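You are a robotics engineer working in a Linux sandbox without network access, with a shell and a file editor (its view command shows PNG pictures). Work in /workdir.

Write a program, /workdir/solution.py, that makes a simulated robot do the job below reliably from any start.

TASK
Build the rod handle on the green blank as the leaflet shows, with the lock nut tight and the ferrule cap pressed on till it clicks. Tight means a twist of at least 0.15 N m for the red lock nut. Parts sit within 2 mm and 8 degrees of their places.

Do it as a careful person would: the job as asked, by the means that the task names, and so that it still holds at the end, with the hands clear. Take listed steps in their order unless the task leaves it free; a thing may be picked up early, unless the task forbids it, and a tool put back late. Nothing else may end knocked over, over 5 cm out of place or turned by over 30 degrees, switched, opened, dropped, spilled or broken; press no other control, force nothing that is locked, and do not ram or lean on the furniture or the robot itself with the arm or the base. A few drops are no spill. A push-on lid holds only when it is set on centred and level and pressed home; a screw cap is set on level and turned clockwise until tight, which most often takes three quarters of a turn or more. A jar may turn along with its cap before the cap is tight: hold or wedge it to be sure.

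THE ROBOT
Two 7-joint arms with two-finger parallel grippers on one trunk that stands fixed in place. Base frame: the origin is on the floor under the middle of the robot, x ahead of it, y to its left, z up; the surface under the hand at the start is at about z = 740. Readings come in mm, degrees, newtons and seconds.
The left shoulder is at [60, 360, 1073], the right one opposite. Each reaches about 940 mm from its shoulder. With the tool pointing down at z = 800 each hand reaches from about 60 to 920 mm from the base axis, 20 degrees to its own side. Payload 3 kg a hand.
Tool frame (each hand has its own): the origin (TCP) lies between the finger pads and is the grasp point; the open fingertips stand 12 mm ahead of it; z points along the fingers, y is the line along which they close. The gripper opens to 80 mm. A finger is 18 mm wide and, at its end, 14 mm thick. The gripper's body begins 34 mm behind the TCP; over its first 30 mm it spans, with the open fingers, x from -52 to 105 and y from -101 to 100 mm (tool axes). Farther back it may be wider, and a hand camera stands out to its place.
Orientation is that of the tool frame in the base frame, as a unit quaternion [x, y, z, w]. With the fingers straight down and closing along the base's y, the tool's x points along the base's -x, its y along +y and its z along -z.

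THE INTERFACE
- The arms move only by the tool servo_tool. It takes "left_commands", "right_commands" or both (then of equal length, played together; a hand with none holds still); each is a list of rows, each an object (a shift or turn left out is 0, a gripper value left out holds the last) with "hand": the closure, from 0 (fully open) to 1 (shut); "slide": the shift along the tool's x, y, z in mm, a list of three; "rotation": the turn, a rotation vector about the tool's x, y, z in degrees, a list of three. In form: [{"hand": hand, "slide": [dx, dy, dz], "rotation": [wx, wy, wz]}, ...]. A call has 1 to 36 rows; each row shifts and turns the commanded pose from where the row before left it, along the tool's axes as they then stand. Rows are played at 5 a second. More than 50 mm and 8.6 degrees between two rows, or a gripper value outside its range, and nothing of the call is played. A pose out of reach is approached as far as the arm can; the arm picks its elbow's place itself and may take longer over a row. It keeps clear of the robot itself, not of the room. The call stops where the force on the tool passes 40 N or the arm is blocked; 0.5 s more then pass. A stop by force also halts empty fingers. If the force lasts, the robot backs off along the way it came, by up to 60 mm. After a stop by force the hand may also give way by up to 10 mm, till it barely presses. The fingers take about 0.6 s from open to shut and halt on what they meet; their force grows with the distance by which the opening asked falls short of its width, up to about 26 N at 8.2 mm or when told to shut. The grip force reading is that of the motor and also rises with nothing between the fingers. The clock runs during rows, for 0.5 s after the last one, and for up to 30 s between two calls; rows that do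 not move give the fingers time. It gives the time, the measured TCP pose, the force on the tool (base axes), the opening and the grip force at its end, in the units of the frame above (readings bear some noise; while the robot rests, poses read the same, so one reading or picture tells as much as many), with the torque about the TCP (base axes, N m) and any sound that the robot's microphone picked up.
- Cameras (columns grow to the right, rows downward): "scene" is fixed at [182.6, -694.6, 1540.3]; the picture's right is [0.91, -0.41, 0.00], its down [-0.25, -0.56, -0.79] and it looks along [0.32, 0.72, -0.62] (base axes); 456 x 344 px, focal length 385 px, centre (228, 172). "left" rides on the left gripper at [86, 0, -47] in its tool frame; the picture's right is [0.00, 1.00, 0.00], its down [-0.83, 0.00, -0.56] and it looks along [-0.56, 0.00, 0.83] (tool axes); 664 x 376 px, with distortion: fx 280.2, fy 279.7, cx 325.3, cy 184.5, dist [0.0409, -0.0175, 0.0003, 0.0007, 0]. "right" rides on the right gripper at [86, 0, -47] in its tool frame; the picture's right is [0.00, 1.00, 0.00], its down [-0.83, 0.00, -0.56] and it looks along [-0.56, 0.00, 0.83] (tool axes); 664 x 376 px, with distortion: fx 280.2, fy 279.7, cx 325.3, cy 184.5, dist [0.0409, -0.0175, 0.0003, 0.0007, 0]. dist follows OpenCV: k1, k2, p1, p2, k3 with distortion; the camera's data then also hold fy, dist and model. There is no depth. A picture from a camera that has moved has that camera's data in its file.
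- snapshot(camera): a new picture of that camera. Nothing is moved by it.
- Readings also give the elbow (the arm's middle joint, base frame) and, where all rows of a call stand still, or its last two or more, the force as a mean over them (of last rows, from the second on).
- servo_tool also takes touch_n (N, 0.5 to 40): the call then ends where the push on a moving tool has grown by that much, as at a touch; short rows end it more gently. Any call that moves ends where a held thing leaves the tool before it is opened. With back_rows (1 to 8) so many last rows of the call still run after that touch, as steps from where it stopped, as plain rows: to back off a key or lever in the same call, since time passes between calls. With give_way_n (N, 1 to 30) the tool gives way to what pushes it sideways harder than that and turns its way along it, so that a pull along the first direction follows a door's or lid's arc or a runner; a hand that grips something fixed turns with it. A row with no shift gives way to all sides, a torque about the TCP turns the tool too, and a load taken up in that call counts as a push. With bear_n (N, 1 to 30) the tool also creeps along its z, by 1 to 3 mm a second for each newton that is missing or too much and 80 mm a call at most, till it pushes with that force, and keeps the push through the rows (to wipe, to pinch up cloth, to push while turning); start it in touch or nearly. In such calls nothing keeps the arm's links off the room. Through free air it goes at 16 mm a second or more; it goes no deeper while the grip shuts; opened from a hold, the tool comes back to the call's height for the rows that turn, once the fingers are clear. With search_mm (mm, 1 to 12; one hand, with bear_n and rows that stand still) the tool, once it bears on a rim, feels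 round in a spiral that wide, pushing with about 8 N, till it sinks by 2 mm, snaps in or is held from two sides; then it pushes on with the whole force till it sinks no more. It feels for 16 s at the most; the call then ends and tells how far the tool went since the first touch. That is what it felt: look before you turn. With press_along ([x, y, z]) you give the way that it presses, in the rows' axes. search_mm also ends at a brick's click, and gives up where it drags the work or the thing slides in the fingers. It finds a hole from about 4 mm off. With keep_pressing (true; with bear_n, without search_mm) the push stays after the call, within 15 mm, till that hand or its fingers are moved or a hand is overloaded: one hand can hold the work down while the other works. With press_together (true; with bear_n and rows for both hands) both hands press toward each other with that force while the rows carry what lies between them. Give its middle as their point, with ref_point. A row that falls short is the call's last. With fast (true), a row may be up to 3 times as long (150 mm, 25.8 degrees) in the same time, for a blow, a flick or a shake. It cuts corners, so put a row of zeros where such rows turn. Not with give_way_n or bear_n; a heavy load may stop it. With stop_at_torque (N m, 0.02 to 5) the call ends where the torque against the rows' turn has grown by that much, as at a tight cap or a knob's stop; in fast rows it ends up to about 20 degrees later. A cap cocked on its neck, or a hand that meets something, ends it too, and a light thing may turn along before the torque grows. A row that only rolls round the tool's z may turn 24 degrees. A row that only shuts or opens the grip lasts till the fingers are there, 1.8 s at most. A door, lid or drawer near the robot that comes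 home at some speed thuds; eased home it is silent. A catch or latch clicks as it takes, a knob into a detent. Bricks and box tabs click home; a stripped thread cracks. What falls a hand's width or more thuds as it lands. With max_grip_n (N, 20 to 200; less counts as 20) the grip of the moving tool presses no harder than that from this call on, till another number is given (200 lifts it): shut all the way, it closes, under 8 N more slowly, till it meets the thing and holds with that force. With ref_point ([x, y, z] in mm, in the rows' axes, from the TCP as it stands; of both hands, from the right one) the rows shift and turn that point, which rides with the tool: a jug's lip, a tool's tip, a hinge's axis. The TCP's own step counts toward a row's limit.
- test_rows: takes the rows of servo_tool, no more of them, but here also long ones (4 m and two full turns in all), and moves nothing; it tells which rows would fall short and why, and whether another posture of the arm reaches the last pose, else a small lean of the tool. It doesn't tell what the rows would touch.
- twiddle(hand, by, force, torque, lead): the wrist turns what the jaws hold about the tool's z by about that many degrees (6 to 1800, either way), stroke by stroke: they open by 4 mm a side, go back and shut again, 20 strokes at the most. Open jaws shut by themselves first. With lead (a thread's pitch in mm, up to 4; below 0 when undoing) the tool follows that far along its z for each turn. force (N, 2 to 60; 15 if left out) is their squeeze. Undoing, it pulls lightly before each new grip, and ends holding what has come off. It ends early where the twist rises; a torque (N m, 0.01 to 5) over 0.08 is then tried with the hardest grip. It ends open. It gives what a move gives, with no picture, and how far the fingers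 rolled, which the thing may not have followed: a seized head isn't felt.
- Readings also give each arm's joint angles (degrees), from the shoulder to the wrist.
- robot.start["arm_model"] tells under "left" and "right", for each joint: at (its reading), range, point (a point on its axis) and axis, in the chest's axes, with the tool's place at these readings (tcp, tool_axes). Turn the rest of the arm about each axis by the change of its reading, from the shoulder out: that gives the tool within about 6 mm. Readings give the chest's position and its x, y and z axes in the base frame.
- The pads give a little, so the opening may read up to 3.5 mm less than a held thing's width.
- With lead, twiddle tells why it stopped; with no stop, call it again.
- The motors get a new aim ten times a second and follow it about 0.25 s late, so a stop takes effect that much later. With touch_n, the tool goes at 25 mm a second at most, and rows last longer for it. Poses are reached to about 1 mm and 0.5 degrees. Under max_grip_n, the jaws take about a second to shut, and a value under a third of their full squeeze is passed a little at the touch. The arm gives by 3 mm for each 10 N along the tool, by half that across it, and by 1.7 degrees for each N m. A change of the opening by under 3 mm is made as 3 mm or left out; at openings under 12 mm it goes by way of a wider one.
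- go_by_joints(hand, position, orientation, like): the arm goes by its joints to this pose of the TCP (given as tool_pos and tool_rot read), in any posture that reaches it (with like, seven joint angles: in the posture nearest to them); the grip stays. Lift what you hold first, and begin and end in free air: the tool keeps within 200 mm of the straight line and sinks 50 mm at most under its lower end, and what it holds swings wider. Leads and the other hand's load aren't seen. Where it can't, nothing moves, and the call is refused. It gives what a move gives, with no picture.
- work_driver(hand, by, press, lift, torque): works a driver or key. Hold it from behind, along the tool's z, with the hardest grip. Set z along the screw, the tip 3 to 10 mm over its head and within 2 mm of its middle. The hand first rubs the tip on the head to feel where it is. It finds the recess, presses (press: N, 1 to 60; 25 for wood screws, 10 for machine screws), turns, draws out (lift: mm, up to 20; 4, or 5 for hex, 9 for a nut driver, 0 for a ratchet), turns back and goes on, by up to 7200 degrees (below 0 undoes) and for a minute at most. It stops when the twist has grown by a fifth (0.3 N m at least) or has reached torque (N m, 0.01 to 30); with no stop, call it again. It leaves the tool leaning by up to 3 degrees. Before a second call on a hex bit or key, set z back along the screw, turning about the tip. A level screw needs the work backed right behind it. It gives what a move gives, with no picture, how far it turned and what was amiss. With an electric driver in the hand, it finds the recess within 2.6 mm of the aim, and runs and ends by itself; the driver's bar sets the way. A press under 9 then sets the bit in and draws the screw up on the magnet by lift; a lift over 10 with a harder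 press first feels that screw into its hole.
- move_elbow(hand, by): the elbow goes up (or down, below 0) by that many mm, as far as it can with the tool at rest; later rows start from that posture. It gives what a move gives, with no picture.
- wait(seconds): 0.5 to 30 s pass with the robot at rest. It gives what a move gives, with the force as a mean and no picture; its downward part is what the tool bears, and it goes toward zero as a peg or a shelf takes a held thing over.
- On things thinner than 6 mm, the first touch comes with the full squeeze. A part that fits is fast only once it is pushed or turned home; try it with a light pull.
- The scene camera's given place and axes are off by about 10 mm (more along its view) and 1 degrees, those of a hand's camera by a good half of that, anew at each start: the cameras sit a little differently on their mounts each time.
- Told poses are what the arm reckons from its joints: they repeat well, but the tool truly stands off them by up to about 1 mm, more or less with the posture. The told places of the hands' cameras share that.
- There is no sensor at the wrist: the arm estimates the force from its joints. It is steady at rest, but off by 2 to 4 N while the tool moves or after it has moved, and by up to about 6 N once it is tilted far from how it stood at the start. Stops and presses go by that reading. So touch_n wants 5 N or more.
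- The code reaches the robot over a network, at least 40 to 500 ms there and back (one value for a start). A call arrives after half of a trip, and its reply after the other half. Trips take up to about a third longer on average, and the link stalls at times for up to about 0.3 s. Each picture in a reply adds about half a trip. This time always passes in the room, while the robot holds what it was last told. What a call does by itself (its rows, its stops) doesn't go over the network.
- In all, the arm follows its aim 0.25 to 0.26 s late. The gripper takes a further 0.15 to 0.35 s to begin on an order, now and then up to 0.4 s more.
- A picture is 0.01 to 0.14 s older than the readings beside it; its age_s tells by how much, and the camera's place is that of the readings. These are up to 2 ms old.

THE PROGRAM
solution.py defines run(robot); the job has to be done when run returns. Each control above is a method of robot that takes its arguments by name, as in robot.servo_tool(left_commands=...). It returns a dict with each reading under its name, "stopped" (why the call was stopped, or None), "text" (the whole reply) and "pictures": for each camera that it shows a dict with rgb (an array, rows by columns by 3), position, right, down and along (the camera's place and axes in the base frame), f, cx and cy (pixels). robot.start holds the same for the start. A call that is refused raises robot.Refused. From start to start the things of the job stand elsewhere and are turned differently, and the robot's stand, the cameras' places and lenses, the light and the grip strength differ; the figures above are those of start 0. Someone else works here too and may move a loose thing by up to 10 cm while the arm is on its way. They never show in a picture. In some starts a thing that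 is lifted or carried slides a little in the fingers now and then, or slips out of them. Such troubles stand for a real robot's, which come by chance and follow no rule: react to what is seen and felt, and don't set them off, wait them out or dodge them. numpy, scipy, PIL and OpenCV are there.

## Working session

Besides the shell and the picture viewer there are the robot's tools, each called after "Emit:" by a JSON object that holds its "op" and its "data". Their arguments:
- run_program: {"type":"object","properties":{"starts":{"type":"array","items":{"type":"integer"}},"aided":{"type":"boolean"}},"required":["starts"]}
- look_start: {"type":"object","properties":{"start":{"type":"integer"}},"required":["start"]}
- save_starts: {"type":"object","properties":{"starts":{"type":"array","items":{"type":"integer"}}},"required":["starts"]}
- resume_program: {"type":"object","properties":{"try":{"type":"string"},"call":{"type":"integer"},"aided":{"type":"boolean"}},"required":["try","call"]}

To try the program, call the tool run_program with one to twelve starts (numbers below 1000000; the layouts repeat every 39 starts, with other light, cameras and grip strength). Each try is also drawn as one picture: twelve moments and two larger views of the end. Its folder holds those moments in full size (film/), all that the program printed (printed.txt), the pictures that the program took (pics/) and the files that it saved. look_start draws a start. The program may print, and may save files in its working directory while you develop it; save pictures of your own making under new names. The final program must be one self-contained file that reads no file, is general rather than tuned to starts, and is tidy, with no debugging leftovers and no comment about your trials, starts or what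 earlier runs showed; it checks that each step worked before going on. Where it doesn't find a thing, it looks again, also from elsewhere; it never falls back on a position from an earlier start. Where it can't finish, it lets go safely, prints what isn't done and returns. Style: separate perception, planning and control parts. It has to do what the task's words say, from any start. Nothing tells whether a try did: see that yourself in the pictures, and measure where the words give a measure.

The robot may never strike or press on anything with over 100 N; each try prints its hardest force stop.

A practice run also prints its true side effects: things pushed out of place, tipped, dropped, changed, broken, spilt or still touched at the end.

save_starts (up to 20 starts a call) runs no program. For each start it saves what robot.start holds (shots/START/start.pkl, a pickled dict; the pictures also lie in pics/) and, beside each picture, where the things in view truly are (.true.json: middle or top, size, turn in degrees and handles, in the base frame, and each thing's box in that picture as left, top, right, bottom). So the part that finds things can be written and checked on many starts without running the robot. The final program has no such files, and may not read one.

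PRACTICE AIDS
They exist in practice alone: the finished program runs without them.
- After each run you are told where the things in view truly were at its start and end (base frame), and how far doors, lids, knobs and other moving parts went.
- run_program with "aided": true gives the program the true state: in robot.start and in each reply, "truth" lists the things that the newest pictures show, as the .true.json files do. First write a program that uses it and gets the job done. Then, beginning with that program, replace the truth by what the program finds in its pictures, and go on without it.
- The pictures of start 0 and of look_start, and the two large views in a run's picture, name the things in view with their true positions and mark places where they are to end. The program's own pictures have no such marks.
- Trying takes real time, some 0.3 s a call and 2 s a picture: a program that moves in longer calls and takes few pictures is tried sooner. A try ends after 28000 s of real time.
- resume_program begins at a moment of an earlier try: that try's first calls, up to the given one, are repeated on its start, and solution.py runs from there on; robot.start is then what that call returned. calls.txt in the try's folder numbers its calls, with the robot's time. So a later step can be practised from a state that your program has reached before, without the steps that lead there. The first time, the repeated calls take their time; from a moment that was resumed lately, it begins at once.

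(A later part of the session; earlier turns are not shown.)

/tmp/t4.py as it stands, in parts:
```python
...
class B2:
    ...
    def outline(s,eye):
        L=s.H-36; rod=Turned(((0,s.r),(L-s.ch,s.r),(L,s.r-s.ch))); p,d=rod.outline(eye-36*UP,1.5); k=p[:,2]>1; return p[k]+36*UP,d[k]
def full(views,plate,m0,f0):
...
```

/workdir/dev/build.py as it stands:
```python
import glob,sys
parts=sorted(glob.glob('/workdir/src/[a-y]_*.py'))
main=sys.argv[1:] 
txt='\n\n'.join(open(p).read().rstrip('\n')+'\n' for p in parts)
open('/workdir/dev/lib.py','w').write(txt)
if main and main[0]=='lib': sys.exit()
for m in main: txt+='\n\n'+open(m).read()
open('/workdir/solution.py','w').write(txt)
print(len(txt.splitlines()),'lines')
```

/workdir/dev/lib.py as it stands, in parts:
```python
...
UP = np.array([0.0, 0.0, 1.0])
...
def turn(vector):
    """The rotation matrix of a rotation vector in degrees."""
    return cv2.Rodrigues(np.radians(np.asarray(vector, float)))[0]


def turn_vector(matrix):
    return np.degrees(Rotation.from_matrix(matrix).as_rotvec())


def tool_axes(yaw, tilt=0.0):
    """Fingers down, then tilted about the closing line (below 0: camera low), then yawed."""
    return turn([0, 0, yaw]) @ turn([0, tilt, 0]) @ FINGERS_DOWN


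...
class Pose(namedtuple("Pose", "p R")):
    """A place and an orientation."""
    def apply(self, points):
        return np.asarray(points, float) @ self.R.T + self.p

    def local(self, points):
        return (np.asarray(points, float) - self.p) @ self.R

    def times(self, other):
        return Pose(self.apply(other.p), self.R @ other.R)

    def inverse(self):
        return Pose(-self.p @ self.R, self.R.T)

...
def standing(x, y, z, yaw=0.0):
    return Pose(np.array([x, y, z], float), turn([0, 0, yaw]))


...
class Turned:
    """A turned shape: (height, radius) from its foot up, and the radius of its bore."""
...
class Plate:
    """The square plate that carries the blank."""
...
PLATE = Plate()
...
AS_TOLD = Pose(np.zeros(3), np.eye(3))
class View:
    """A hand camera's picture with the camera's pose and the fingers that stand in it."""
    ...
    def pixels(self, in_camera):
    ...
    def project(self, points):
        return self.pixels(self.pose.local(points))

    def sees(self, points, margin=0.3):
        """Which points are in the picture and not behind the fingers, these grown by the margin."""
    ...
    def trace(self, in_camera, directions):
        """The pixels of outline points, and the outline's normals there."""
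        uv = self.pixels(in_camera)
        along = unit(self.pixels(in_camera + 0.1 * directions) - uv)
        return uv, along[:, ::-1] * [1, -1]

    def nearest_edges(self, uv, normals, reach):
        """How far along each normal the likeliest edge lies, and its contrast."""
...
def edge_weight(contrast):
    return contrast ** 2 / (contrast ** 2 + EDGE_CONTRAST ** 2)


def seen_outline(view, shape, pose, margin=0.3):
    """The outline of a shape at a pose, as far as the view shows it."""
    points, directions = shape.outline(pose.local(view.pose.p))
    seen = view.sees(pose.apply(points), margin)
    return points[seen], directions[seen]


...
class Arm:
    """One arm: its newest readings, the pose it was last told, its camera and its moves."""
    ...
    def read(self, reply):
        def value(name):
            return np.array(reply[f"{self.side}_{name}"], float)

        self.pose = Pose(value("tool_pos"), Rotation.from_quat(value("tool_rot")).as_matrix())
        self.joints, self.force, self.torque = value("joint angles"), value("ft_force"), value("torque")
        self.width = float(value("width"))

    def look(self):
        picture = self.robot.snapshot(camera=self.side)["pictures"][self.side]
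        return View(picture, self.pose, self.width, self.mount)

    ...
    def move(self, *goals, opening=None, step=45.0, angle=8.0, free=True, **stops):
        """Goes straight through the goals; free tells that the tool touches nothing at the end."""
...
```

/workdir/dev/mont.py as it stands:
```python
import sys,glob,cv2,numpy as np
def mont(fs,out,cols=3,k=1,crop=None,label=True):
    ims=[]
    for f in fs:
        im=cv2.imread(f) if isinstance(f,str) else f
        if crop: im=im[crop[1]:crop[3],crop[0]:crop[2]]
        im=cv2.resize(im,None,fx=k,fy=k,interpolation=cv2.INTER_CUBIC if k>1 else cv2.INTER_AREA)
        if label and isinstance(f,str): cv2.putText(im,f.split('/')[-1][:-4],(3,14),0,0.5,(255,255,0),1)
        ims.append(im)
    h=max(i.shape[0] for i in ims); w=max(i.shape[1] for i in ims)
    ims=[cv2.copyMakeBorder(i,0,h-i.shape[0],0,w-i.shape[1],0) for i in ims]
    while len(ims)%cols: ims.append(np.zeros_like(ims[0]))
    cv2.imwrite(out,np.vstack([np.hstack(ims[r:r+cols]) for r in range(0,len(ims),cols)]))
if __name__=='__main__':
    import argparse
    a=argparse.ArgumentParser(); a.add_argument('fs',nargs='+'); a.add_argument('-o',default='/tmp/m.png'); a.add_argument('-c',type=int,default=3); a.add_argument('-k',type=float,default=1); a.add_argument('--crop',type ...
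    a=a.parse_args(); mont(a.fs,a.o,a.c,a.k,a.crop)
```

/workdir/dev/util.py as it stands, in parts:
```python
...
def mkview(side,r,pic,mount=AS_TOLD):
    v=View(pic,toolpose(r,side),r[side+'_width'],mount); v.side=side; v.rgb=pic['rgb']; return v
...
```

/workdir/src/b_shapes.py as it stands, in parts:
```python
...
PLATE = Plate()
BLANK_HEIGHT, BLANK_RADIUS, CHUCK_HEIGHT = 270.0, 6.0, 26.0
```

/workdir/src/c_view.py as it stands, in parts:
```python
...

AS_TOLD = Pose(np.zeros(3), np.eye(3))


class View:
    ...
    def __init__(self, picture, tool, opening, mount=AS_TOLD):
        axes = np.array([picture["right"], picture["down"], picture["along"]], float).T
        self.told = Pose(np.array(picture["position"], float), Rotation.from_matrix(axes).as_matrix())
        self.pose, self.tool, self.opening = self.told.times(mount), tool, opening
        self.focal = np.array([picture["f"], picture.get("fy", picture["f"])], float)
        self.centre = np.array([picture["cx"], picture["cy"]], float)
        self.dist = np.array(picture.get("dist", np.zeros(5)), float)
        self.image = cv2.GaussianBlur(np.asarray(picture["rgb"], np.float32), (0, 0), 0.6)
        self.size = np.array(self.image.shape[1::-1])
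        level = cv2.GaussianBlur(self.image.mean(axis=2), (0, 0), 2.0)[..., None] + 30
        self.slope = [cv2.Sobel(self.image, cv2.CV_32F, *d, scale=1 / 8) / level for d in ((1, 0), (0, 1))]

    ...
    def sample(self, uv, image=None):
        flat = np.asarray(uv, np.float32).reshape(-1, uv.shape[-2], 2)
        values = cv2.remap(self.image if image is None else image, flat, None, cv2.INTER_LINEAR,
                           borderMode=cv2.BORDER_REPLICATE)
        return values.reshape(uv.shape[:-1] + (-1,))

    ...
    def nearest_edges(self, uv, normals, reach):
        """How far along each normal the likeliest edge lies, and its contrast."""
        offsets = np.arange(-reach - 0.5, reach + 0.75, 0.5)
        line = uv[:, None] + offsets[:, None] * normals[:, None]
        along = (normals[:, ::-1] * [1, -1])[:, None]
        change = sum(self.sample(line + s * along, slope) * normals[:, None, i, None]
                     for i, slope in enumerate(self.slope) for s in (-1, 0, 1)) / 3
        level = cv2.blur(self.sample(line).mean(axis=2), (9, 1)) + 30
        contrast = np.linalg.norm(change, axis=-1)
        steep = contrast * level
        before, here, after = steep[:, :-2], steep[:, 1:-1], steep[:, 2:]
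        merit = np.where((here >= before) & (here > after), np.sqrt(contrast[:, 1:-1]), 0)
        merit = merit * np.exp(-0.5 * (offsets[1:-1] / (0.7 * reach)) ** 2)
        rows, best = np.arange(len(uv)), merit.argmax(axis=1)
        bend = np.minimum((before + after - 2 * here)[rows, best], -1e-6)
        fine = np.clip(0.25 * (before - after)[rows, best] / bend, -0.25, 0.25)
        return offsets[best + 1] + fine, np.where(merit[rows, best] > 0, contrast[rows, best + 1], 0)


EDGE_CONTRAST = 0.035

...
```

View /tmp/m.png

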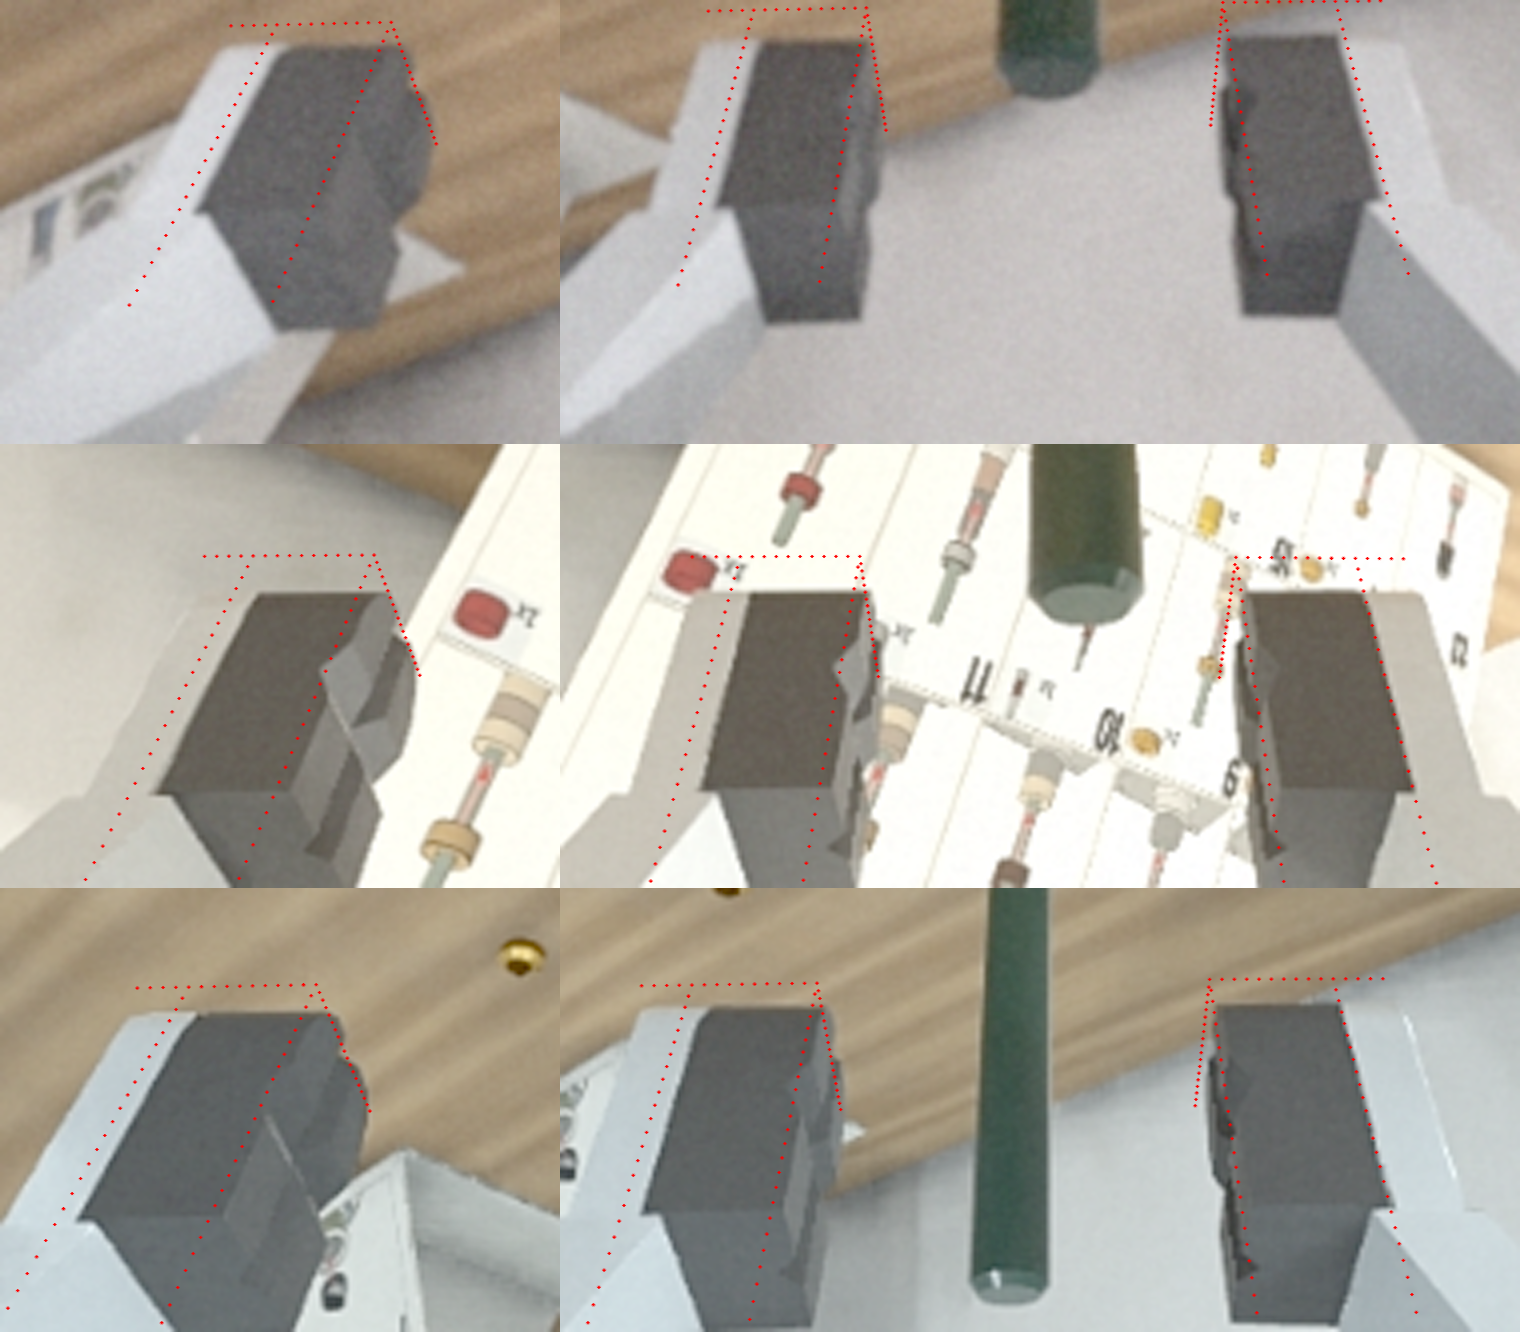

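```bash
cd /workdir && cat > /tmp/t6.py <<'E'
from util import *
D=pickle.load(open('/tmp/fullcal.pkl','rb'))
# dims: plate half, H, r_tip, r_base, pad x, pad z, pad y, px bias blank, px bias plate
G=np.array([55,270.8,5.6,5.6,9,9,9,0,0.])
def padpts(w,g):
    P=[];Dr=[]
    for sd in(1,-1):
        for y in np.linspace(2,7,8): P.append([g[4],sd*(w/2+y),g[5]]); Dr.append([0,1,0])
        for z in np.linspace(-4,6,10): P.append([g[4],sd*(w/2+g[6]),z]); Dr.append([0,0,1])
    return np.array(P),np.array(Dr,float)
def blankpts(p,g,g0):
    f=(p[:,2]-26)/(g0[1]-26); s=(g[3]+(g[2]-g[3])*f)/(g0[3]+(g0[2]-g0[3])*f); return p*np.c_[s,s,0*s+g[1]/g0[1]]
cams=[]
for s in (2,3,4,5,8,11):
    st,shots,log=pickle.load(open(f'/workdir/runs/014_start{s}/survey.pkl','rb'))
    for sd in('left','right'):
        vs=[mkview(side,r,pic) for tag,side,r,pic in shots if side==sd]
        n=D[s,sd][:10].copy(); n[8]=0; cams.append([s,sd,vs,n])
for it,reach in enumerate((4,2.5,1.5,1.5)):
    A=np.diag(1/np.array([5,5,1,1,.3,3,3,1,1])**2.); b=-A@(G-np.array([55,270.8,5.6,5.6,9,9,9,0,0.])); loc=[]
    for c in cams:
        s,sd,vs,n=c; M=Pose(n[:3],turn(n[3:6])); F=standing(n[6],n[7],740+n[8],n[9]); marks=[]
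        for v in vs:
            v.pose=v.told.times(M)
            for k in range(3):
                if k==0: P=Plate(); P.half=G[0]; p,d=seen_outline(v,P,F); T=F
                elif k==1:
                    L=G[1]-36; rod=Turned(((0,G[3]),(L-1.5,G[2]),(L,G[2]-1.5))); p,d=rod.outline(F.local(v.pose.p)-36*UP,1.5); p=p+36*UP; kk=(p[:,2]>37)&v.sees(F.apply(p)); p,d=p[kk],d[kk]; T=F
                else: p,d=padpts(v.opening,G); T=v.tool
                if len(p)<8: continue
                uv,nn=v.trace(v.pose.local(T.apply(p)),d@T.R.T@v.pose.R); o,cc=v.nearest_edges(uv,nn,reach if k==2 else min(reach,2.5))
                out=np.sign(((uv-v.project(T.apply(p*[0,0,1])))*nn).sum(1))
                marks.append((v,k,p,uv+o[:,None]*nn,nn,edge_weight(cc)*(1,.5,3)[k],out))
        def res(x):
            n=x[:10]; g=x[10:]; M=Pose(n[:3],turn(n[3:6])); F=standing(n[6],n[7],740+n[8],n[9]); o=[]
            for v,k,p,e,nn,w,out in marks:
                X=F.apply(p*[g[0]/G[0],g[0]/G[0],1]) if k==0 else F.apply(blankpts(p,g,G)) if k==1 else v.tool.apply(padpts(v.opening,g)[0])
                o.append(((v.pixels(v.told.times(M).local(X))-e)*nn).sum(1)+(g[8],g[7],0)[k]*out)
            return np.concatenate(o)
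        x=np.r_[n,G]; r=res(x); J=np.array([(res(x+e)-r)/.01 for e in .01*np.eye(len(x))]).T
        kind=np.concatenate([np.full(len(m[2]),m[1]) for m in marks])
        w=np.concatenate([m[5] for m in marks])/(1+(r/(reach/2.5))**2)**2
        N=J.T@(w[:,None]*J); N[8,8]+=4; g=-J.T@(w*r); g[8]-=4*n[8]
        Ni=np.linalg.inv(N[:10,:10]); A+=N[10:,10:]-N[10:,:10]@Ni@N[:10,10:]; b+=g[10:]-N[10:,:10]@Ni@g[:10]; loc.append((Ni,g[:10],N[:10,10:],[np.median(abs(r[kind==k])) for k in range(3)]))
    dg=np.linalg.solve(A,b); G=G+dg
    for c,(Ni,g,Nx,_) in zip(cams,loc): c[3]=c[3]+Ni@(g-Nx@dg)
    print(G)
for c,l in zip(cams,loc): print(c[0],c[1][0],c[3],np.array(l[3]))
pickle.dump({(c[0],c[1]):c[3] for c in cams},open('/workdir/dev/refcal.pkl','wb'))
E
dev/py /tmp/t6.py
```

```text
[ 54.52 270.73   5.78   5.36   8.95   9.05   9.07  -0.06   0.28]
[ 54.4  270.71   5.82   5.41   8.97   9.04   9.08  -0.1    0.36]
[ 54.4  270.72   5.84   5.46   9.02   9.03   9.08  -0.14   0.36]
[ 54.4  270.72   5.85   5.49   9.06   9.01   9.07  -0.16   0.36]
2 l [  1.28   0.65  -7.45  -0.12   0.18   0.72 664.66 -29.47  -0.4   -0.18] [0.38 0.3  1.  ]
2 r [ -2.09   3.28  -7.17   0.5    0.18   0.33 665.17 -30.15  -0.38   0.24] [0.44 0.24 0.92]
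3 l [ -0.31   4.72   2.97  -0.08   0.04   0.42 715.71 120.61  -0.44  -0.12] [0.35 0.21 0.89]
3 r [  1.23  -7.37 -11.02  -1.78   0.09   0.47 715.83 119.     0.71   0.81] [0.88 0.37 0.7 ]
4 l [   5.17   -0.71   -2.62   -0.31   -0.19   -0.1   664.81 -130.35   -0.13    0.  ] [0.33 0.26 1.17]
4 r [  -2.42    3.14   -6.77    0.05   -0.82    0.05  664.28 -130.58    0.48    0.09] [0.26 0.26 0.63]
5 l [ -4.34  -4.45   0.17   0.25   0.21   0.66 664.61  71.11   0.29   0.01] [0.33 0.22 0.89]
5 r [  0.37  -7.12  -2.9    0.08   0.02  -0.03 664.71  71.17   0.26  -0.02] [0.33 0.25 0.7 ]
8 l [  0.79   1.94   6.55  -0.71   0.28   0.12 616.07  70.65  -0.36  -0.17] [0.42 0.22 1.11]
8 r [ -3.93  -3.33   2.89  -0.3   -0.1    0.3  615.77  70.34   0.42  -0.21] [0.48 0.25 0.9 ]
11 l [   2.75   -2.78    1.14    0.05    0.55    0.29  664.45 -228.84    0.14   -0.18] [0.2  0.18 0.87]
11 r [   0.73   -8.67   -3.88   -0.2     0.16   -0.12  664.9  -229.45    0.5    -0.16] [0.34 0.27 1.23]
```

```bash
cd /workdir && python3 - <<'E'
s=open('/tmp/t6.py').read()
s=s.replace("n=D[s,sd][:10].copy(); n[8]=0;","n=np.r_[D[s,sd][:10],0,0,0,0]; n[8]=0;")
s=s.replace("            v.pose=v.told.times(M)\n","            v.pose=v.told.times(M); lens(v,n)\n")
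s=s.replace("n=x[:10]; g=x[10:];","n=x[:14]; g=x[14:];").replace("                X=F.apply(p*[g[0]","                lens(v,n); X=F.apply(p*[g[0]")
s=s.replace("N[:10,:10]","N[:14,:14]").replace("N[10:,10:]","N[14:,14:]").replace("N[10:,:10]","N[14:,:14]").replace("N[:10,10:]","N[:14,14:]").replace("g[10:]","g[14:]").replace("g[:10]","g[:14]")
s=s.replace("cams=[]","""def lens(v,n):
    v.focal=np.array([280.2,279.7])*(1+n[10]/100); v.centre=np.array([325.3,184.5])+n[11:13]; v.dist=np.array([0.0409+n[13]/100,-0.0175,0.0003,0.0007,0])
cams=[]""").replace("(4,2.5,1.5,1.5)","(5,4,3,2.5,1.5,1.5)").replace("refcal","refcal2")
open('/tmp/t7.py','w').write(s)
E
dev/py /tmp/t7.py
```

```text
[ 54.62 270.73   5.77   5.3    8.94   9.02   9.1   -0.02   0.22]
[ 54.48 270.72   5.81   5.3    8.96   8.91   9.16  -0.04   0.3 ]
[ 54.39 270.74   5.83   5.36   9.01   8.79   9.2   -0.08   0.37]
[ 54.36 270.79   5.86   5.43   9.07   8.67   9.24  -0.13   0.39]
[ 54.4  270.88   5.88   5.51   9.1    8.58   9.25  -0.18   0.37]
[ 54.43 270.94   5.9    5.55   9.11   8.54   9.26  -0.21   0.36]
2 l [  1.04   0.77  -7.86  -0.22  -0.12   0.69 664.66 -29.39  -0.23  -0.28  -0.18  -1.89   0.59   0.31] [0.34 0.32 0.62]
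2 r [ -2.32   3.15  -8.18   0.73  -0.49   0.31 665.19 -30.2   -0.39   0.03  -0.    -3.48  -1.42  -0.49] [0.4  0.25 0.56]
3 l [ -0.5    4.98   2.35  -0.16  -0.2    0.43 715.68 120.55  -0.36  -0.22   0.36  -1.36   0.7   -0.79] [0.35 0.23 0.59]
3 r [  1.21  -6.93 -11.87  -2.62   0.17   0.49 715.97 119.23   0.4    0.71  -0.06   0.26   5.39   1.39] [0.7  0.36 0.76]
4 l [   5.31   -0.59   -3.39   -0.18   -0.15   -0.11  664.84 -130.16    0.07    0.01    0.35    0.18   -0.7    -0.51] [0.31 0.27 1.02]
4 r [  -2.32    3.38   -7.5    -0.12   -1.01    0.05  664.22 -130.56    0.55    0.08    0.16   -0.81    1.06   -0.4 ] [0.26 0.29 0.59]
5 l [ -4.65  -3.89  -0.2    0.29  -0.11   0.67 664.54  71.04   0.64  -0.02   0.11  -1.85   0.16  -0.25] [0.36 0.26 0.58]
5 r [  0.29  -7.05  -3.99   0.18  -0.16  -0.04 664.63  71.2    0.25  -0.05   0.41  -1.14  -0.47  -0.48] [0.32 0.23 0.9 ]
8 l [  0.39   1.87   5.05  -0.53  -0.28   0.13 615.89  70.49  -0.11  -0.34   0.41  -2.97  -1.07   0.31] [0.49 0.24 1.18]
8 r [ -3.91  -3.34   2.04   0.05  -0.88   0.27 615.58  70.47   0.44  -0.15   0.39  -4.1   -1.94  -1.77] [0.34 0.25 0.73]
11 l [   2.03   -1.75    0.81    0.23    0.7     0.27  664.09 -228.77    0.63   -0.15    0.21    0.27   -0.15   -0.52] [0.21 0.21 0.72]
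11 r [   0.34   -8.65   -5.25    0.24   -0.17   -0.11  664.88 -229.66    0.62   -0.21    0.55   -1.87   -2.23   -2.01] [0.35 0.32 0.7 ]
```

```bash
cd /workdir && cat > /tmp/t8.py <<'E'
from util import *
D=pickle.load(open('/workdir/dev/refcal.pkl','rb'))
exec(open('/tmp/t6.py').read().split('def blankpts')[0].split("G=np.array")[1].join(['G=np.array','']))
for s,sd in ((4,'left'),(11,'right'),(8,'left')):
    st,shots,log=pickle.load(open(f'/workdir/runs/014_start{s}/survey.pkl','rb')); n=D[s,sd]; print(s,sd)
    for v in [mkview(side,r,pic,Pose(n[:3],turn(n[3:6]))) for tag,side,r,pic in shots if side==sd]:
        p,d=padpts(v.opening,G); uv,nn=v.trace(v.pose.local(v.tool.apply(p)),d@v.tool.R.T@v.pose.R); o,c=v.nearest_edges(uv,nn,4)
        P,dd=seen_outline(v,PLATE,F:=standing(n[6],n[7],740,n[9])); 
        e=[]
        if len(P)>20:
            uv,nn=v.trace(v.pose.local(F.apply(P)),dd@F.R.T@v.pose.R); oo,cc=v.nearest_edges(uv,nn,3)
            e=np.array([np.median(oo[dd@u>.9]) if (dd@u>.9).any() else 9 for u in([1,0,0],[-1,0,0],[0,1,0],[0,-1,0])])
        print(v.opening,np.array([np.median(o[a:b]) for a,b in((0,8),(18,26),(8,13),(13,18),(26,31),(31,36))]),'plate',e,v.tool.local(v.told.p))
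E
dev/py /tmp/t8.py
```

```text
4 left
80.1 [ 3.3   3.29 -0.47 -0.12  3.83  3.47] plate [0.23 0.27 0.3  0.12] [ 86.32  -0.98 -46.81]
19.8 [-0.24  0.3   0.8   0.9   2.51  2.46] plate [ 0.84 -0.07  0.08 -0.07] [ 85.47  -0.72 -47.45]
80.1 [-1.58 -1.95  1.11  1.07 -1.77 -1.81] plate [ 0.04  1.01  0.43 -0.67] [ 84.56  -0.35 -47.5 ]
80.1 [ 1.6   1.39 -0.22  0.11  0.44  0.42] plate [ 0.53  0.2   0.3  -0.43] [ 85.21  -0.45 -46.98]
80.1 [ 1.52  2.01 -1.   -0.85  2.43  2.22] plate [ 0.96 -0.1   0.06 -0.72] [ 86.04  -0.59 -47.37]
49.9 [-0.89 -0.73 -0.13  0.33  1.25  1.18] plate [-1.05  0.21  0.04 -0.49] [ 85.16  -0.67 -47.55]
29.9 [-1.77 -1.22  0.38  0.37  2.53  2.34] plate [-0.32  0.28 -0.18 -0.19] [ 85.43  -0.84 -47.86]
15.0 [ 2.35  2.7  -1.1  -1.01  2.62  2.6 ] plate [0.64 0.37 0.76 1.04] [ 86.56  -0.54 -47.38]
31.9 [-0.93 -0.48 -0.32 -0.01  1.36  1.41] plate [ 0.01  0.66  0.   -0.18] [ 85.1   -0.53 -47.6 ]
11 right
80.0 [ 1.65  1.62 -0.55  1.54 -1.25 -1.3 ] plate [-0.42 -0.1  -0.3   0.34] [ 86.45   0.97 -47.89]
20.3 [ 1.96  2.05  0.03 -0.95 -0.96 -0.98] plate [ 0.34 -0.43  0.31 -0.02] [ 86.54   0.7  -47.85]
79.7 [ 0.96  0.89 -0.85 -0.7   4.07  3.81] plate [ 0.1   0.02  0.02 -0.46] [ 86.41  -0.75 -48.2 ]
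79.7 [ 0.08  0.16  0.59 -3.98 -1.79 -1.74] plate [ 0.71 -0.09 -0.17  1.4 ] [ 85.74   0.84 -48.13]
79.7 [-1.87 -1.91 -1.52 -1.35 -2.17 -2.16] plate [ 1.86 -0.1   0.34 -0.18] [ 84.78   0.59 -48.01]
49.7 [ 0.99  0.76 -1.83  0.77 -2.   -1.98] plate [ 0.63 -0.36 -0.16 -0.35] [ 86.05   1.01 -48.1 ]
29.8 [ 2.05  1.99  0.6  -1.75 -3.01 -2.65] plate [ 0.57 -0.11 -0.14 -0.18] [ 86.17   1.19 -47.69]
14.6 [-0.88 -1.03 -2.18 -2.    0.27  0.03] plate [ 2.41 -0.14 -0.27  0.44] [ 85.07   0.13 -48.06]
31.7 [ 0.1  -0.22 -4.05 -3.78 -1.17 -1.33] plate [ 0.75 -0.13 -0.24  2.39] [ 85.83   0.67 -48.31]
8 left
80.1 [-0.91 -0.88 -1.84 -1.48 -2.02 -2.03] plate [-2.99 -0.06  0.03 -0.18] [ 85.43  -0.18 -47.89]
20.1 [-1.26 -0.99 -2.1  -1.58  0.76  1.08] plate [ 0.68 -0.6   0.56  0.32] [ 83.39   0.13 -46.81]
80.1 [ 2.65  2.64 -0.18 -3.91 -1.97 -1.93] plate [ 0.72  0.26  0.04 -0.35] [ 86.08   0.54 -47.33]
80.1 [ 0.53  0.88 -3.23 -2.8  -3.95 -3.87] plate [ 0.92 -0.3  -0.06 -0.42] [ 85.34   0.28 -47.42]
80.1 [-1.46 -0.8   1.72  1.87  0.31  0.23] plate [ 1.13 -0.02 -0.45  0.51] [ 85.23  -0.55 -47.83]
50.0 [-0.33  0.37 -2.88 -2.66 -2.5  -2.41] plate [-2.77  0.16 -0.1  -0.32] [ 85.3    0.31 -47.53]
29.9 [-0.13  0.46 -0.15 -4.07 -2.81 -2.64] plate [-0.34 -0.15  0.02 -0.65] [ 85.6    0.53 -47.67]
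15.0 [-0.31  0.09 -0.25 -0.37  1.07  0.96] plate [ 0.93  0.13 -0.12 -0.09] [ 85.33  -0.42 -47.49]
32.0 [ 0.12  0.73 -3.21 -2.95 -2.45 -2.21] plate [ 0.49 -0.06  0.16 -0.19] [ 85.2    0.25 -47.39]
```

```bash
cd /workdir && cat > /tmp/t9.py <<'E'
from util import *
st,shots,log=pickle.load(open(f'/workdir/runs/014_start4/survey.pkl','rb'))
for n,k,r in log[:17]: print(n[:5],r['time_s'],len(k.get('left_commands',[])),r['left_tool_pos'],r['left_tool_rot'],r['right_tool_pos'],r['right_tool_rot'])
for tag,side,r,pic in shots:
    if side=='left':
        v=mkview(side,r,pic); print(r['time_s'],v.tool.local(v.told.p),turn_vector(v.tool.R.T@v.told.R),pic['age_s'])
for s in (4,8,11):
  st,shots,log=pickle.load(open(f'/workdir/runs/014_start{s}/survey.pkl','rb'))
  for sd in('left','right'):
    v=mkview(sd,st,st['pictures'][sd]); print(v.tool.local(v.told.p),turn_vector(v.tool.R.T@v.told.R))
E
dev/py /tmp/t9.py
```

```text
servo 1.7 5 [470.0, 189.9, 1075.3] [0.001, 0.981, -0.001, -0.192] [469.8, -189.4, 1074.7] [0.001, 0.981, -0.002, -0.192]
servo 3.9 6 [719.3, 189.8, 1076.3] [0.0, 0.982, 0.003, -0.19] [719.5, -190.2, 1076.3] [0.001, 0.982, 0.002, -0.191]
servo 8.7 9 [421.1, 429.7, 1129.4] [-0.001, 1.0, -0.002, -0.001] [421.6, -430.3, 1128.9] [0.0, 1.0, -0.001, 0.001]
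servo 12.7 15 [663.3, -120.2, 1049.2] [0.813, 0.583, 0.0, 0.0] [422.0, -430.7, 1129.4] [0.0, 1.0, -0.001, 0.001]
servo 15.2 9 [661.9, -120.9, 1050.0] [0.329, 0.944, 0.0, 0.003] [422.1, -430.8, 1129.7] [0.0, 1.0, -0.001, 0.001]
servo 18.5 9 [660.9, -120.5, 1050.5] [-0.271, 0.963, 0.0, 0.001] [422.2, -430.8, 1129.6] [0.0, 1.0, -0.001, 0.001]
servo 21.0 9 [605.7, -76.3, 1150.1] [0.331, 0.944, -0.001, 0.001] [422.1, -430.9, 1129.6] [0.0, 1.0, 0.0, 0.001]
servo 21.8 1 [605.9, -76.3, 1150.1] [0.329, 0.944, -0.001, 0.0] [422.1, -430.8, 1129.7] [0.0, 1.0, -0.001, 0.001]
servo 23.5 4 [575.2, -51.8, 1049.5] [0.325, 0.92, 0.072, -0.207] [422.1, -430.8, 1129.7] [0.0, 1.0, -0.001, 0.001]
servo 24.3 1 [575.6, -51.9, 1050.1] [0.325, 0.92, 0.072, -0.207] [422.1, -430.8, 1129.7] [0.0, 1.0, -0.001, 0.001]
servo 27.4 12 [646.7, -107.8, 1060.4] [-0.347, 0.912, -0.186, 0.11] [422.2, -430.7, 1129.6] [0.0, 1.0, -0.001, 0.001]
servo 28.2 1 [646.4, -107.8, 1060.2] [-0.346, 0.913, -0.185, 0.11] [422.1, -430.8, 1129.7] [0.0, 1.0, -0.001, 0.001]
servo 31.4 11 [646.4, -108.6, 1029.7] [0.332, 0.941, -0.023, 0.066] [422.2, -431.0, 1129.6] [0.0, 1.0, -0.001, 0.001]
servo 32.2 1 [646.5, -108.4, 1030.0] [0.331, 0.941, -0.023, 0.067] [422.1, -430.9, 1129.7] [0.0, 1.0, -0.001, 0.001]
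servo 34.0 3 [606.7, -76.6, 1109.8] [0.331, 0.941, -0.023, 0.068] [422.1, -430.7, 1129.6] [0.0, 1.0, -0.001, 0.001]
go_by 36.6 0 [419.9, 430.3, 1129.6] [-0.001, 1.0, 0.001, 0.003] [422.2, -430.7, 1129.6] [-0.001, 1.0, -0.001, 0.001]
servo 39.9 0 [420.2, 430.1, 1129.7] [0.0, 1.0, 0.001, 0.002] [662.0, -122.2, 1050.0] [0.408, 0.913, 0.002, 0.0]
1.7 [ 86.32  -0.98 -46.81] [-26.79 -26.74  87.15] 0.041
3.9 [ 85.47  -0.72 -47.45] [-26.73 -26.8   87.21] 0.03
12.7 [ 84.56  -0.35 -47.5 ] [-26.75 -26.82  87.02] 0.03
15.2 [ 85.21  -0.45 -46.98] [-26.58 -26.75  87.05] 0.055
18.5 [ 86.04  -0.59 -47.37] [-26.77 -26.67  87.18] 0.039
21.8 [ 85.16  -0.67 -47.55] [-26.77 -26.76  87.05] 0.022
24.3 [ 85.43  -0.84 -47.86] [-26.78 -26.8   87.04] 0.037
28.2 [ 86.56  -0.54 -47.38] [-26.7  -26.72  87.08] 0.05
32.2 [ 85.1   -0.53 -47.6 ] [-26.68 -26.73  87.13] 0.039
[ 85.8  -0.9 -47.7] [-26.75 -26.72  87.09]
[ 85.6   -0.73 -48.  ] [-26.65 -26.75  87.12]
[ 85.2   0.  -47.5] [-26.93 -26.82  87.12]
[ 85.4  -0.2 -47.7] [-26.97 -26.84  87.07]
[ 86.1    1.07 -47.7 ] [-26.86 -26.84  87.13]
[ 86.1    1.02 -48.4 ] [-26.83 -26.84  87.03]
```

```bash
cd /workdir && cat > dev/main_x.py <<'E'
def run(robot):
    np.set_printoptions(precision=2,suppress=True,linewidth=200)
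    a=Arm(robot,'right'); v=View(robot.start['pictures']['right'],a.pose,80); M=a.pose.inverse().times(v.told)
    for g,kw in ((Pose(np.array([600,-100,1060.]),tool_axes(30)),{}),(Pose(np.array([600,-100,1040.]),tool_axes(30)),dict(step=10)),(Pose(np.array([601,-100,1040.]),tool_axes(30)),{})):
        a.move(g,**kw); print('move',a.reply['time_s'],a.pose.p-g.p)
        for i in range(5):
            c=[a.look().told.times(M.inverse()).p-g.p for _ in range(2)]
            r=robot.wait(seconds=0.5); a.read(r); print('  ',r['time_s'],*c,a.pose.p-g.p)
E
python3 dev/build.py dev/main_x.py
```

```text
586 lines
```

Emit:
{"op": "run_program", "data": {"starts": [4], "aided": true}}

```text
start 4: the program ran to its end; ended at 24 s after 48 calls; force stops 0; side effects: none; picture: runs/015_start4/film.png
truly, at the start (base frame, mm): rubber butt ring middle [820.0, -48.0, 749.0], turned 76.0 degrees; pale cork ring middle [550.0, -188.0, 746.0], turned -60.0 degrees; dark cork ring middle [624.0, 244.0, 746.0], turned 110.0 degrees; pale cork ring middle [615.0, -18.0, 746.0], turned 19.0 degrees; pale cork ring middle [789.0, 203.0, 746.0], turned -45.0 degrees; dark cork ring middle [646.0, 79.0, 746.0], turned 17.0 degrees; pale cork ring middle [582.0, 48.0, 746.0], turned -17.0 degrees; gold trim ring middle [744.0, 69.0, 744.0], turned -61.0 degrees; reel seat middle [752.0, -482.0, 777.0], turned 61.0 degrees; sliding hood middle [758.0, -196.0, 747.0], turned -31.0 degrees; tapered fore grip middle [840.0, -378.0, 757.0], turned -57.0 degrees; winding check middle [780.0, -298.0, 744.0], turned -135.0 degrees; red lock nut middle [549.0, -128.0, 746.0], turned 8.0 degrees; yellow ferrule cap middle [590.0, -362.0, 749.0], turned -126.0 degrees
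truly, at the end (base frame, mm): rubber butt ring middle [820.0, -48.0, 749.0], turned 76.0 degrees; pale cork ring middle [550.0, -188.0, 746.0], turned -60.0 degrees; dark cork ring middle [624.0, 244.0, 746.0], turned 110.0 degrees; pale cork ring middle [615.0, -18.0, 746.0], turned 19.0 degrees; pale cork ring middle [789.0, 203.0, 746.0], turned -45.0 degrees; dark cork ring middle [646.0, 79.0, 746.0], turned 17.0 degrees; pale cork ring middle [582.0, 48.0, 746.0], turned -17.0 degrees; gold trim ring middle [744.0, 69.0, 744.0], turned -61.0 degrees; reel seat middle [752.0, -482.0, 777.0], turned 61.0 degrees; sliding hood middle [758.0, -196.0, 747.0], turned -31.0 degrees; tapered fore grip middle [840.0, -378.0, 757.0], turned -57.0 degrees; winding check middle [780.0, -298.0, 744.0], turned -135.0 degrees; red lock nut middle [549.0, -128.0, 746.0], turned 8.0 degrees; yellow ferrule cap middle [590.0, -362.0, 749.0], turned -126.0 degrees; leaflet middle [962.0, 34.0, 873.0], turned -89.0 degrees
move 1.6 [0.4 0.5 0.1]
   3.0 [-0.14  0.05 -0.51] [-0.59 -0.48  0.35] [ 0.1 -0.5 -0.1]
   4.4 [-0.57 -0.74  0.21] [-0.57 -0.75  0.21] [ 0.1 -0.6 -0.1]
   5.8 [-0.58 -0.75  0.2 ] [-0.58 -0.75  0.2 ] [ 0.1 -0.6 -0.1]
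   7.2 [-0.58 -0.75  0.2 ] [-0.58 -0.75  0.2 ] [ 0.1 -0.6 -0.1]
   8.6 [-0.58 -0.75  0.2 ] [-0.58 -0.75  0.2 ] [ 0.1 -0.6 -0.1]
move 9.8 [-0.1 -0.2  0.2]
   11.2 [-0.8  -0.43 -0.11] [-0.79 -0.43 -0.21] [-0.1 -0.3 -0.3]
   12.5 [-0.79 -0.43 -0.21] [-0.79 -0.54 -0.21] [-0.1 -0.3 -0.3]
   13.9 [-0.8  -0.43 -0.22] [-0.79 -0.43 -0.21] [-0.1 -0.3 -0.3]
   15.3 [-0.9  -0.43 -0.21] [-0.9  -0.54 -0.22] [-0.1 -0.3 -0.3]
   16.7 [-0.79 -0.43 -0.21] [-0.79 -0.43 -0.21] [-0.1 -0.3 -0.3]
move 17.5 [-0.4 -1.  -0.5]
   18.9 [-0.7  -1.15 -0.44] [-0.7  -1.06 -0.33] [-0.4 -0.9 -0.5]
   20.3 [-0.79 -1.04 -0.32] [-0.79 -1.05 -0.32] [-0.4 -0.9 -0.5]
   21.7 [-0.79 -1.04 -0.32] [-0.79 -1.05 -0.32] [-0.4 -0.9 -0.5]
   23.0 [-0.69 -1.05 -0.32] [-0.8  -1.04 -0.33] [-0.4 -0.9 -0.5]
   24.4 [-0.79 -1.05 -0.32] [-0.79 -1.05 -0.32] [-0.4 -0.9 -0.5]
```

```bash
cd /workdir
cat >> dev/util.py <<'E'
def mkviews(items,mount=AS_TOLD):
    """items: (side,reply,pic) of one side; uses a constant camera-in-tool"""
    vs=[mkview(*i,mount) for i in items]
    L=[v.tool.inverse().times(v.told) for v in vs]
    C=Pose(np.mean([l.p for l in L],0),Rotation.from_matrix([l.R for l in L]).mean().as_matrix())
    for v in vs: v.tool=v.told.times(C.inverse())
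    return vs
E
sed -i 's/vs=\[mkview(side,r,pic) for tag,side,r,pic in shots if side==sd\]/vs=mkviews([(side,r,pic) for tag,side,r,pic in shots if side==sd])/; s/(4,2.5,1.5,1.5)/(5,4,3,2.5,1.5,1.5)/' /tmp/t6.py && dev/py /tmp/t6.py
```

```text
[ 54.52 270.79   5.79   5.31   8.79   9.19   9.27  -0.03   0.28]
[ 54.4  270.77   5.83   5.35   8.76   9.13   9.39  -0.08   0.33]
[ 54.34 270.8    5.86   5.42   8.77   9.06   9.41  -0.12   0.38]
[ 54.31 270.83   5.88   5.48   8.77   9.02   9.42  -0.16   0.39]
[ 54.32 270.88   5.91   5.58   8.76   9.     9.42  -0.23   0.39]
[ 54.32 270.91   5.93   5.63   8.75   8.98   9.42  -0.27   0.4 ]
2 l [  0.94   0.64  -8.18  -0.12   0.22   0.66 664.58 -29.65  -0.41  -0.13] [0.46 0.38 0.28]
2 r [ -2.13   3.    -7.95   0.43   0.16   0.29 665.24 -30.27  -0.23   0.29] [0.42 0.32 0.18]
3 l [ -0.52   4.79   2.19  -0.09   0.04   0.37 715.63 120.43  -0.11  -0.15] [0.41 0.29 0.17]
3 r [  1.38  -7.34 -11.38  -1.78   0.06   0.44 715.95 119.14   1.17   0.88] [0.82 0.38 0.67]
4 l [   5.44   -0.48   -3.06   -0.29   -0.19   -0.12  664.92 -130.08    0.06    0.  ] [0.34 0.28 0.16]
4 r [  -1.83    3.48   -6.62    0.13   -0.89    0.08  663.93 -130.38    0.37    0.03] [0.29 0.3  0.13]
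5 l [ -4.7   -3.95   0.35   0.33   0.25   0.64 664.53  70.93   0.38   0.08] [0.33 0.29 0.15]
5 r [ -0.19  -6.49  -2.62   0.18   0.09   0.02 664.94  70.96   0.45  -0.16] [0.37 0.26 0.09]
8 l [  0.12   1.75   5.61  -0.74   0.32   0.12 615.83  70.14  -0.31  -0.27] [0.59 0.29 0.16]
8 r [ -3.85  -3.4    2.17  -0.26  -0.12   0.36 615.74  70.31   0.34  -0.39] [0.48 0.27 0.14]
11 l [   2.01   -2.04    0.89    0.17    0.61    0.24  664.08 -229.04    0.34   -0.15] [0.28 0.2  0.19]
11 r [  -0.16   -8.21   -3.77   -0.16    0.25   -0.1   665.13 -229.86    0.75   -0.24] [0.45 0.37 0.11]
```

```bash
cd /workdir && python3 - <<'E'
s=open('src/c_view.py').read()
s=s.replace("""        self.image = cv2.GaussianBlur(np.asarray(picture["rgb"], np.float32), (0, 0), 0.6)
""","""        self.light = cv2.GaussianBlur(np.asarray(picture["rgb"], np.float32) ** GAMMA, (0, 0), 0.6)
        self.image = self.light ** (1 / GAMMA)
""").replace("AS_TOLD = Pose(np.zeros(3), np.eye(3))\n","AS_TOLD = Pose(np.zeros(3), np.eye(3))\nGAMMA = 2.2\n")
a=s.index("        offsets = np.arange(-reach - 0.5"); b=s.index("        before, here, after")
s=s[:a]+"""        offsets = np.arange(-reach - 1.5, reach + 1.75, 0.5)
        line = uv[:, None] + offsets[:, None] * normals[:, None]
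        along = (normals[:, ::-1] * [1, -1])[:, None]
        light = sum(self.sample(line + s * along, self.light) for s in (-1, 0, 1)) / 3
        shade = light ** (1 / GAMMA)
        steep, contrast = (np.linalg.norm(values[:, 4:] - values[:, :-4], axis=-1) / 2 for values in (light, shade))
        contrast /= (shade[:, 4:] + shade[:, :-4]).mean(axis=2) / 2 + 30
        offsets = offsets[2:-2]
"""+s[b:]
open('src/c_view.py','w').write(s)
E
python3 dev/build.py lib; dev/py /tmp/t6.py | tail -13
```

```text
[ 53.98 270.86   5.94   5.67   8.84   9.05   9.47  -0.1    0.74]
2 l [  0.91   0.63  -8.08  -0.13   0.22   0.66 664.64 -29.72  -0.23  -0.05] [0.65 0.35 0.22]
2 r [ -2.16   3.02  -7.93   0.43   0.18   0.29 665.27 -30.22  -0.14   0.4 ] [0.58 0.31 0.13]
3 l [ -0.5    4.7    2.18  -0.11   0.02   0.35 715.63 120.35  -0.03  -0.01] [0.62 0.29 0.18]
3 r [  1.39  -7.54 -11.39  -1.82   0.05   0.45 715.93 119.11   0.98   1.06] [0.9  0.36 0.69]
4 l [   5.44   -0.57   -3.05   -0.31   -0.2    -0.14  664.99 -130.11    0.08    0.1 ] [0.44 0.27 0.13]
4 r [  -1.82    3.34   -6.68    0.1    -0.89    0.09  663.97 -130.32    0.38    0.06] [0.37 0.28 0.18]
5 l [ -4.71  -4.08   0.31   0.31   0.25   0.64 664.52  70.94   0.48   0.03] [0.48 0.29 0.16]
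5 r [ -0.16  -6.58  -2.69   0.18   0.09   0.04 664.96  70.97   0.44  -0.2 ] [0.5  0.24 0.11]
8 l [  0.14   1.75   5.65  -0.72   0.3    0.13 615.82  70.04  -0.16  -0.4 ] [0.93 0.25 0.17]
8 r [ -3.84  -3.51   2.09  -0.27  -0.12   0.37 615.72  70.33   0.33  -0.5 ] [0.55 0.24 0.13]
11 l [   2.01   -2.15    0.83    0.16    0.6     0.22  664.09 -229.12    0.34   -0.14] [0.35 0.2  0.18]
11 r [  -0.13   -8.34   -3.87   -0.18    0.25   -0.1   665.14 -229.84    0.76   -0.21] [0.56 0.36 0.24]
```

```bash
cd /workdir && python3 - <<'E'
s=open('src/c_view.py').read()
s=s.replace("""        self.light = cv2.GaussianBlur(np.asarray(picture["rgb"], np.float32) ** GAMMA, (0, 0), 0.6)
        self.image = self.light ** (1 / GAMMA)
""","""        self.image = cv2.GaussianBlur(np.asarray(picture["rgb"], np.float32), (0, 0), 0.6)
""").replace("GAMMA = 2.2\n","")
a=s.index("        offsets = np.arange(-reach - 1.5"); b=s.index("EDGE_CONTRAST = ")
s=s[:a]+"""        offsets = np.arange(-reach - 2.0, reach + 2.25, 0.5)
        line = uv[:, None] + offsets[:, None] * normals[:, None]
        along = (normals[:, ::-1] * [1, -1])[:, None]
        colour = sum(self.sample(line + s * along) for s in (-1, 0, 1)) / 3
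        steep = np.linalg.norm(colour[:, 5:-1] - colour[:, 1:-5], axis=-1) / 2
        before, here, after = steep[:, :-2], steep[:, 1:-1], steep[:, 2:]
        near, far = colour[:, :-8].mean(axis=2), colour[:, 8:].mean(axis=2)
        contrast = np.where((here >= before) & (here > after), here / ((near + far) / 2 + 30), 0)
        offsets = offsets[4:-4]
        best = np.arange(len(uv)), (np.sqrt(contrast) * np.exp(-0.5 * (offsets / (0.7 * reach)) ** 2)).argmax(axis=1)
        fine = np.clip(0.25 * (before - after) / np.minimum(before + after - 2 * here, -1e-6), -0.25, 0.25)
        glare = 0.5 * (far - near) / (far + near + 1)  # blur makes the brighter side look wider
        return (offsets + fine + glare)[best], contrast[best]


"""+s[b:]
open('src/c_view.py','w').write(s)

s=open('src/b_shapes.py').read()
s=s.replace("BLANK_HEIGHT, BLANK_RADIUS, CHUCK_HEIGHT = 270.0, 6.0, 26.0","BLANK_HEIGHT, BLANK_RADIUS, CHUCK_HEIGHT = 271.0, 5.9, 26.0")
open('src/b_shapes.py','w').write(s)
E
python3 dev/build.py lib; dev/py /tmp/t6.py | tail -13
```

```text
[ 54.1  270.98   5.91   5.6    8.8    8.99   9.48  -0.09   0.57]
2 l [  0.92   0.65  -8.23  -0.12   0.22   0.66 664.59 -29.69  -0.44  -0.13] [0.52 0.37 0.24]
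2 r [ -2.14   3.03  -8.03   0.43   0.16   0.29 665.25 -30.25  -0.21   0.28] [0.47 0.3  0.16]
3 l [ -0.51   4.77   2.15  -0.1    0.04   0.37 715.62 120.42  -0.13  -0.16] [0.47 0.28 0.16]
3 r [  1.37  -7.43 -11.47  -1.79   0.06   0.45 715.94 119.14   1.08   0.79] [0.77 0.35 0.71]
4 l [   5.44   -0.46   -3.13   -0.28   -0.2    -0.13  664.92 -130.09    0.06    0.06] [0.35 0.27 0.15]
4 r [  -1.82    3.48   -6.66    0.12   -0.89    0.09  663.92 -130.37    0.36    0.02] [0.33 0.32 0.15]
5 l [ -4.7   -3.97   0.31   0.32   0.25   0.64 664.52  70.94   0.42   0.05] [0.37 0.29 0.14]
5 r [ -0.19  -6.48  -2.69   0.19   0.09   0.03 664.93  70.96   0.46  -0.19] [0.42 0.28 0.12]
8 l [  0.1    1.74   5.55  -0.74   0.32   0.11 615.84  70.13  -0.34  -0.27] [0.62 0.28 0.16]
8 r [ -3.83  -3.41   2.11  -0.27  -0.13   0.36 615.74  70.29   0.39  -0.37] [0.49 0.31 0.15]
11 l [   2.03   -2.02    0.82    0.17    0.6     0.24  664.05 -229.07    0.37   -0.17] [0.3  0.21 0.15]
11 r [  -0.15   -8.21   -3.83   -0.16    0.25   -0.09  665.11 -229.86    0.77   -0.22] [0.48 0.36 0.15]
```

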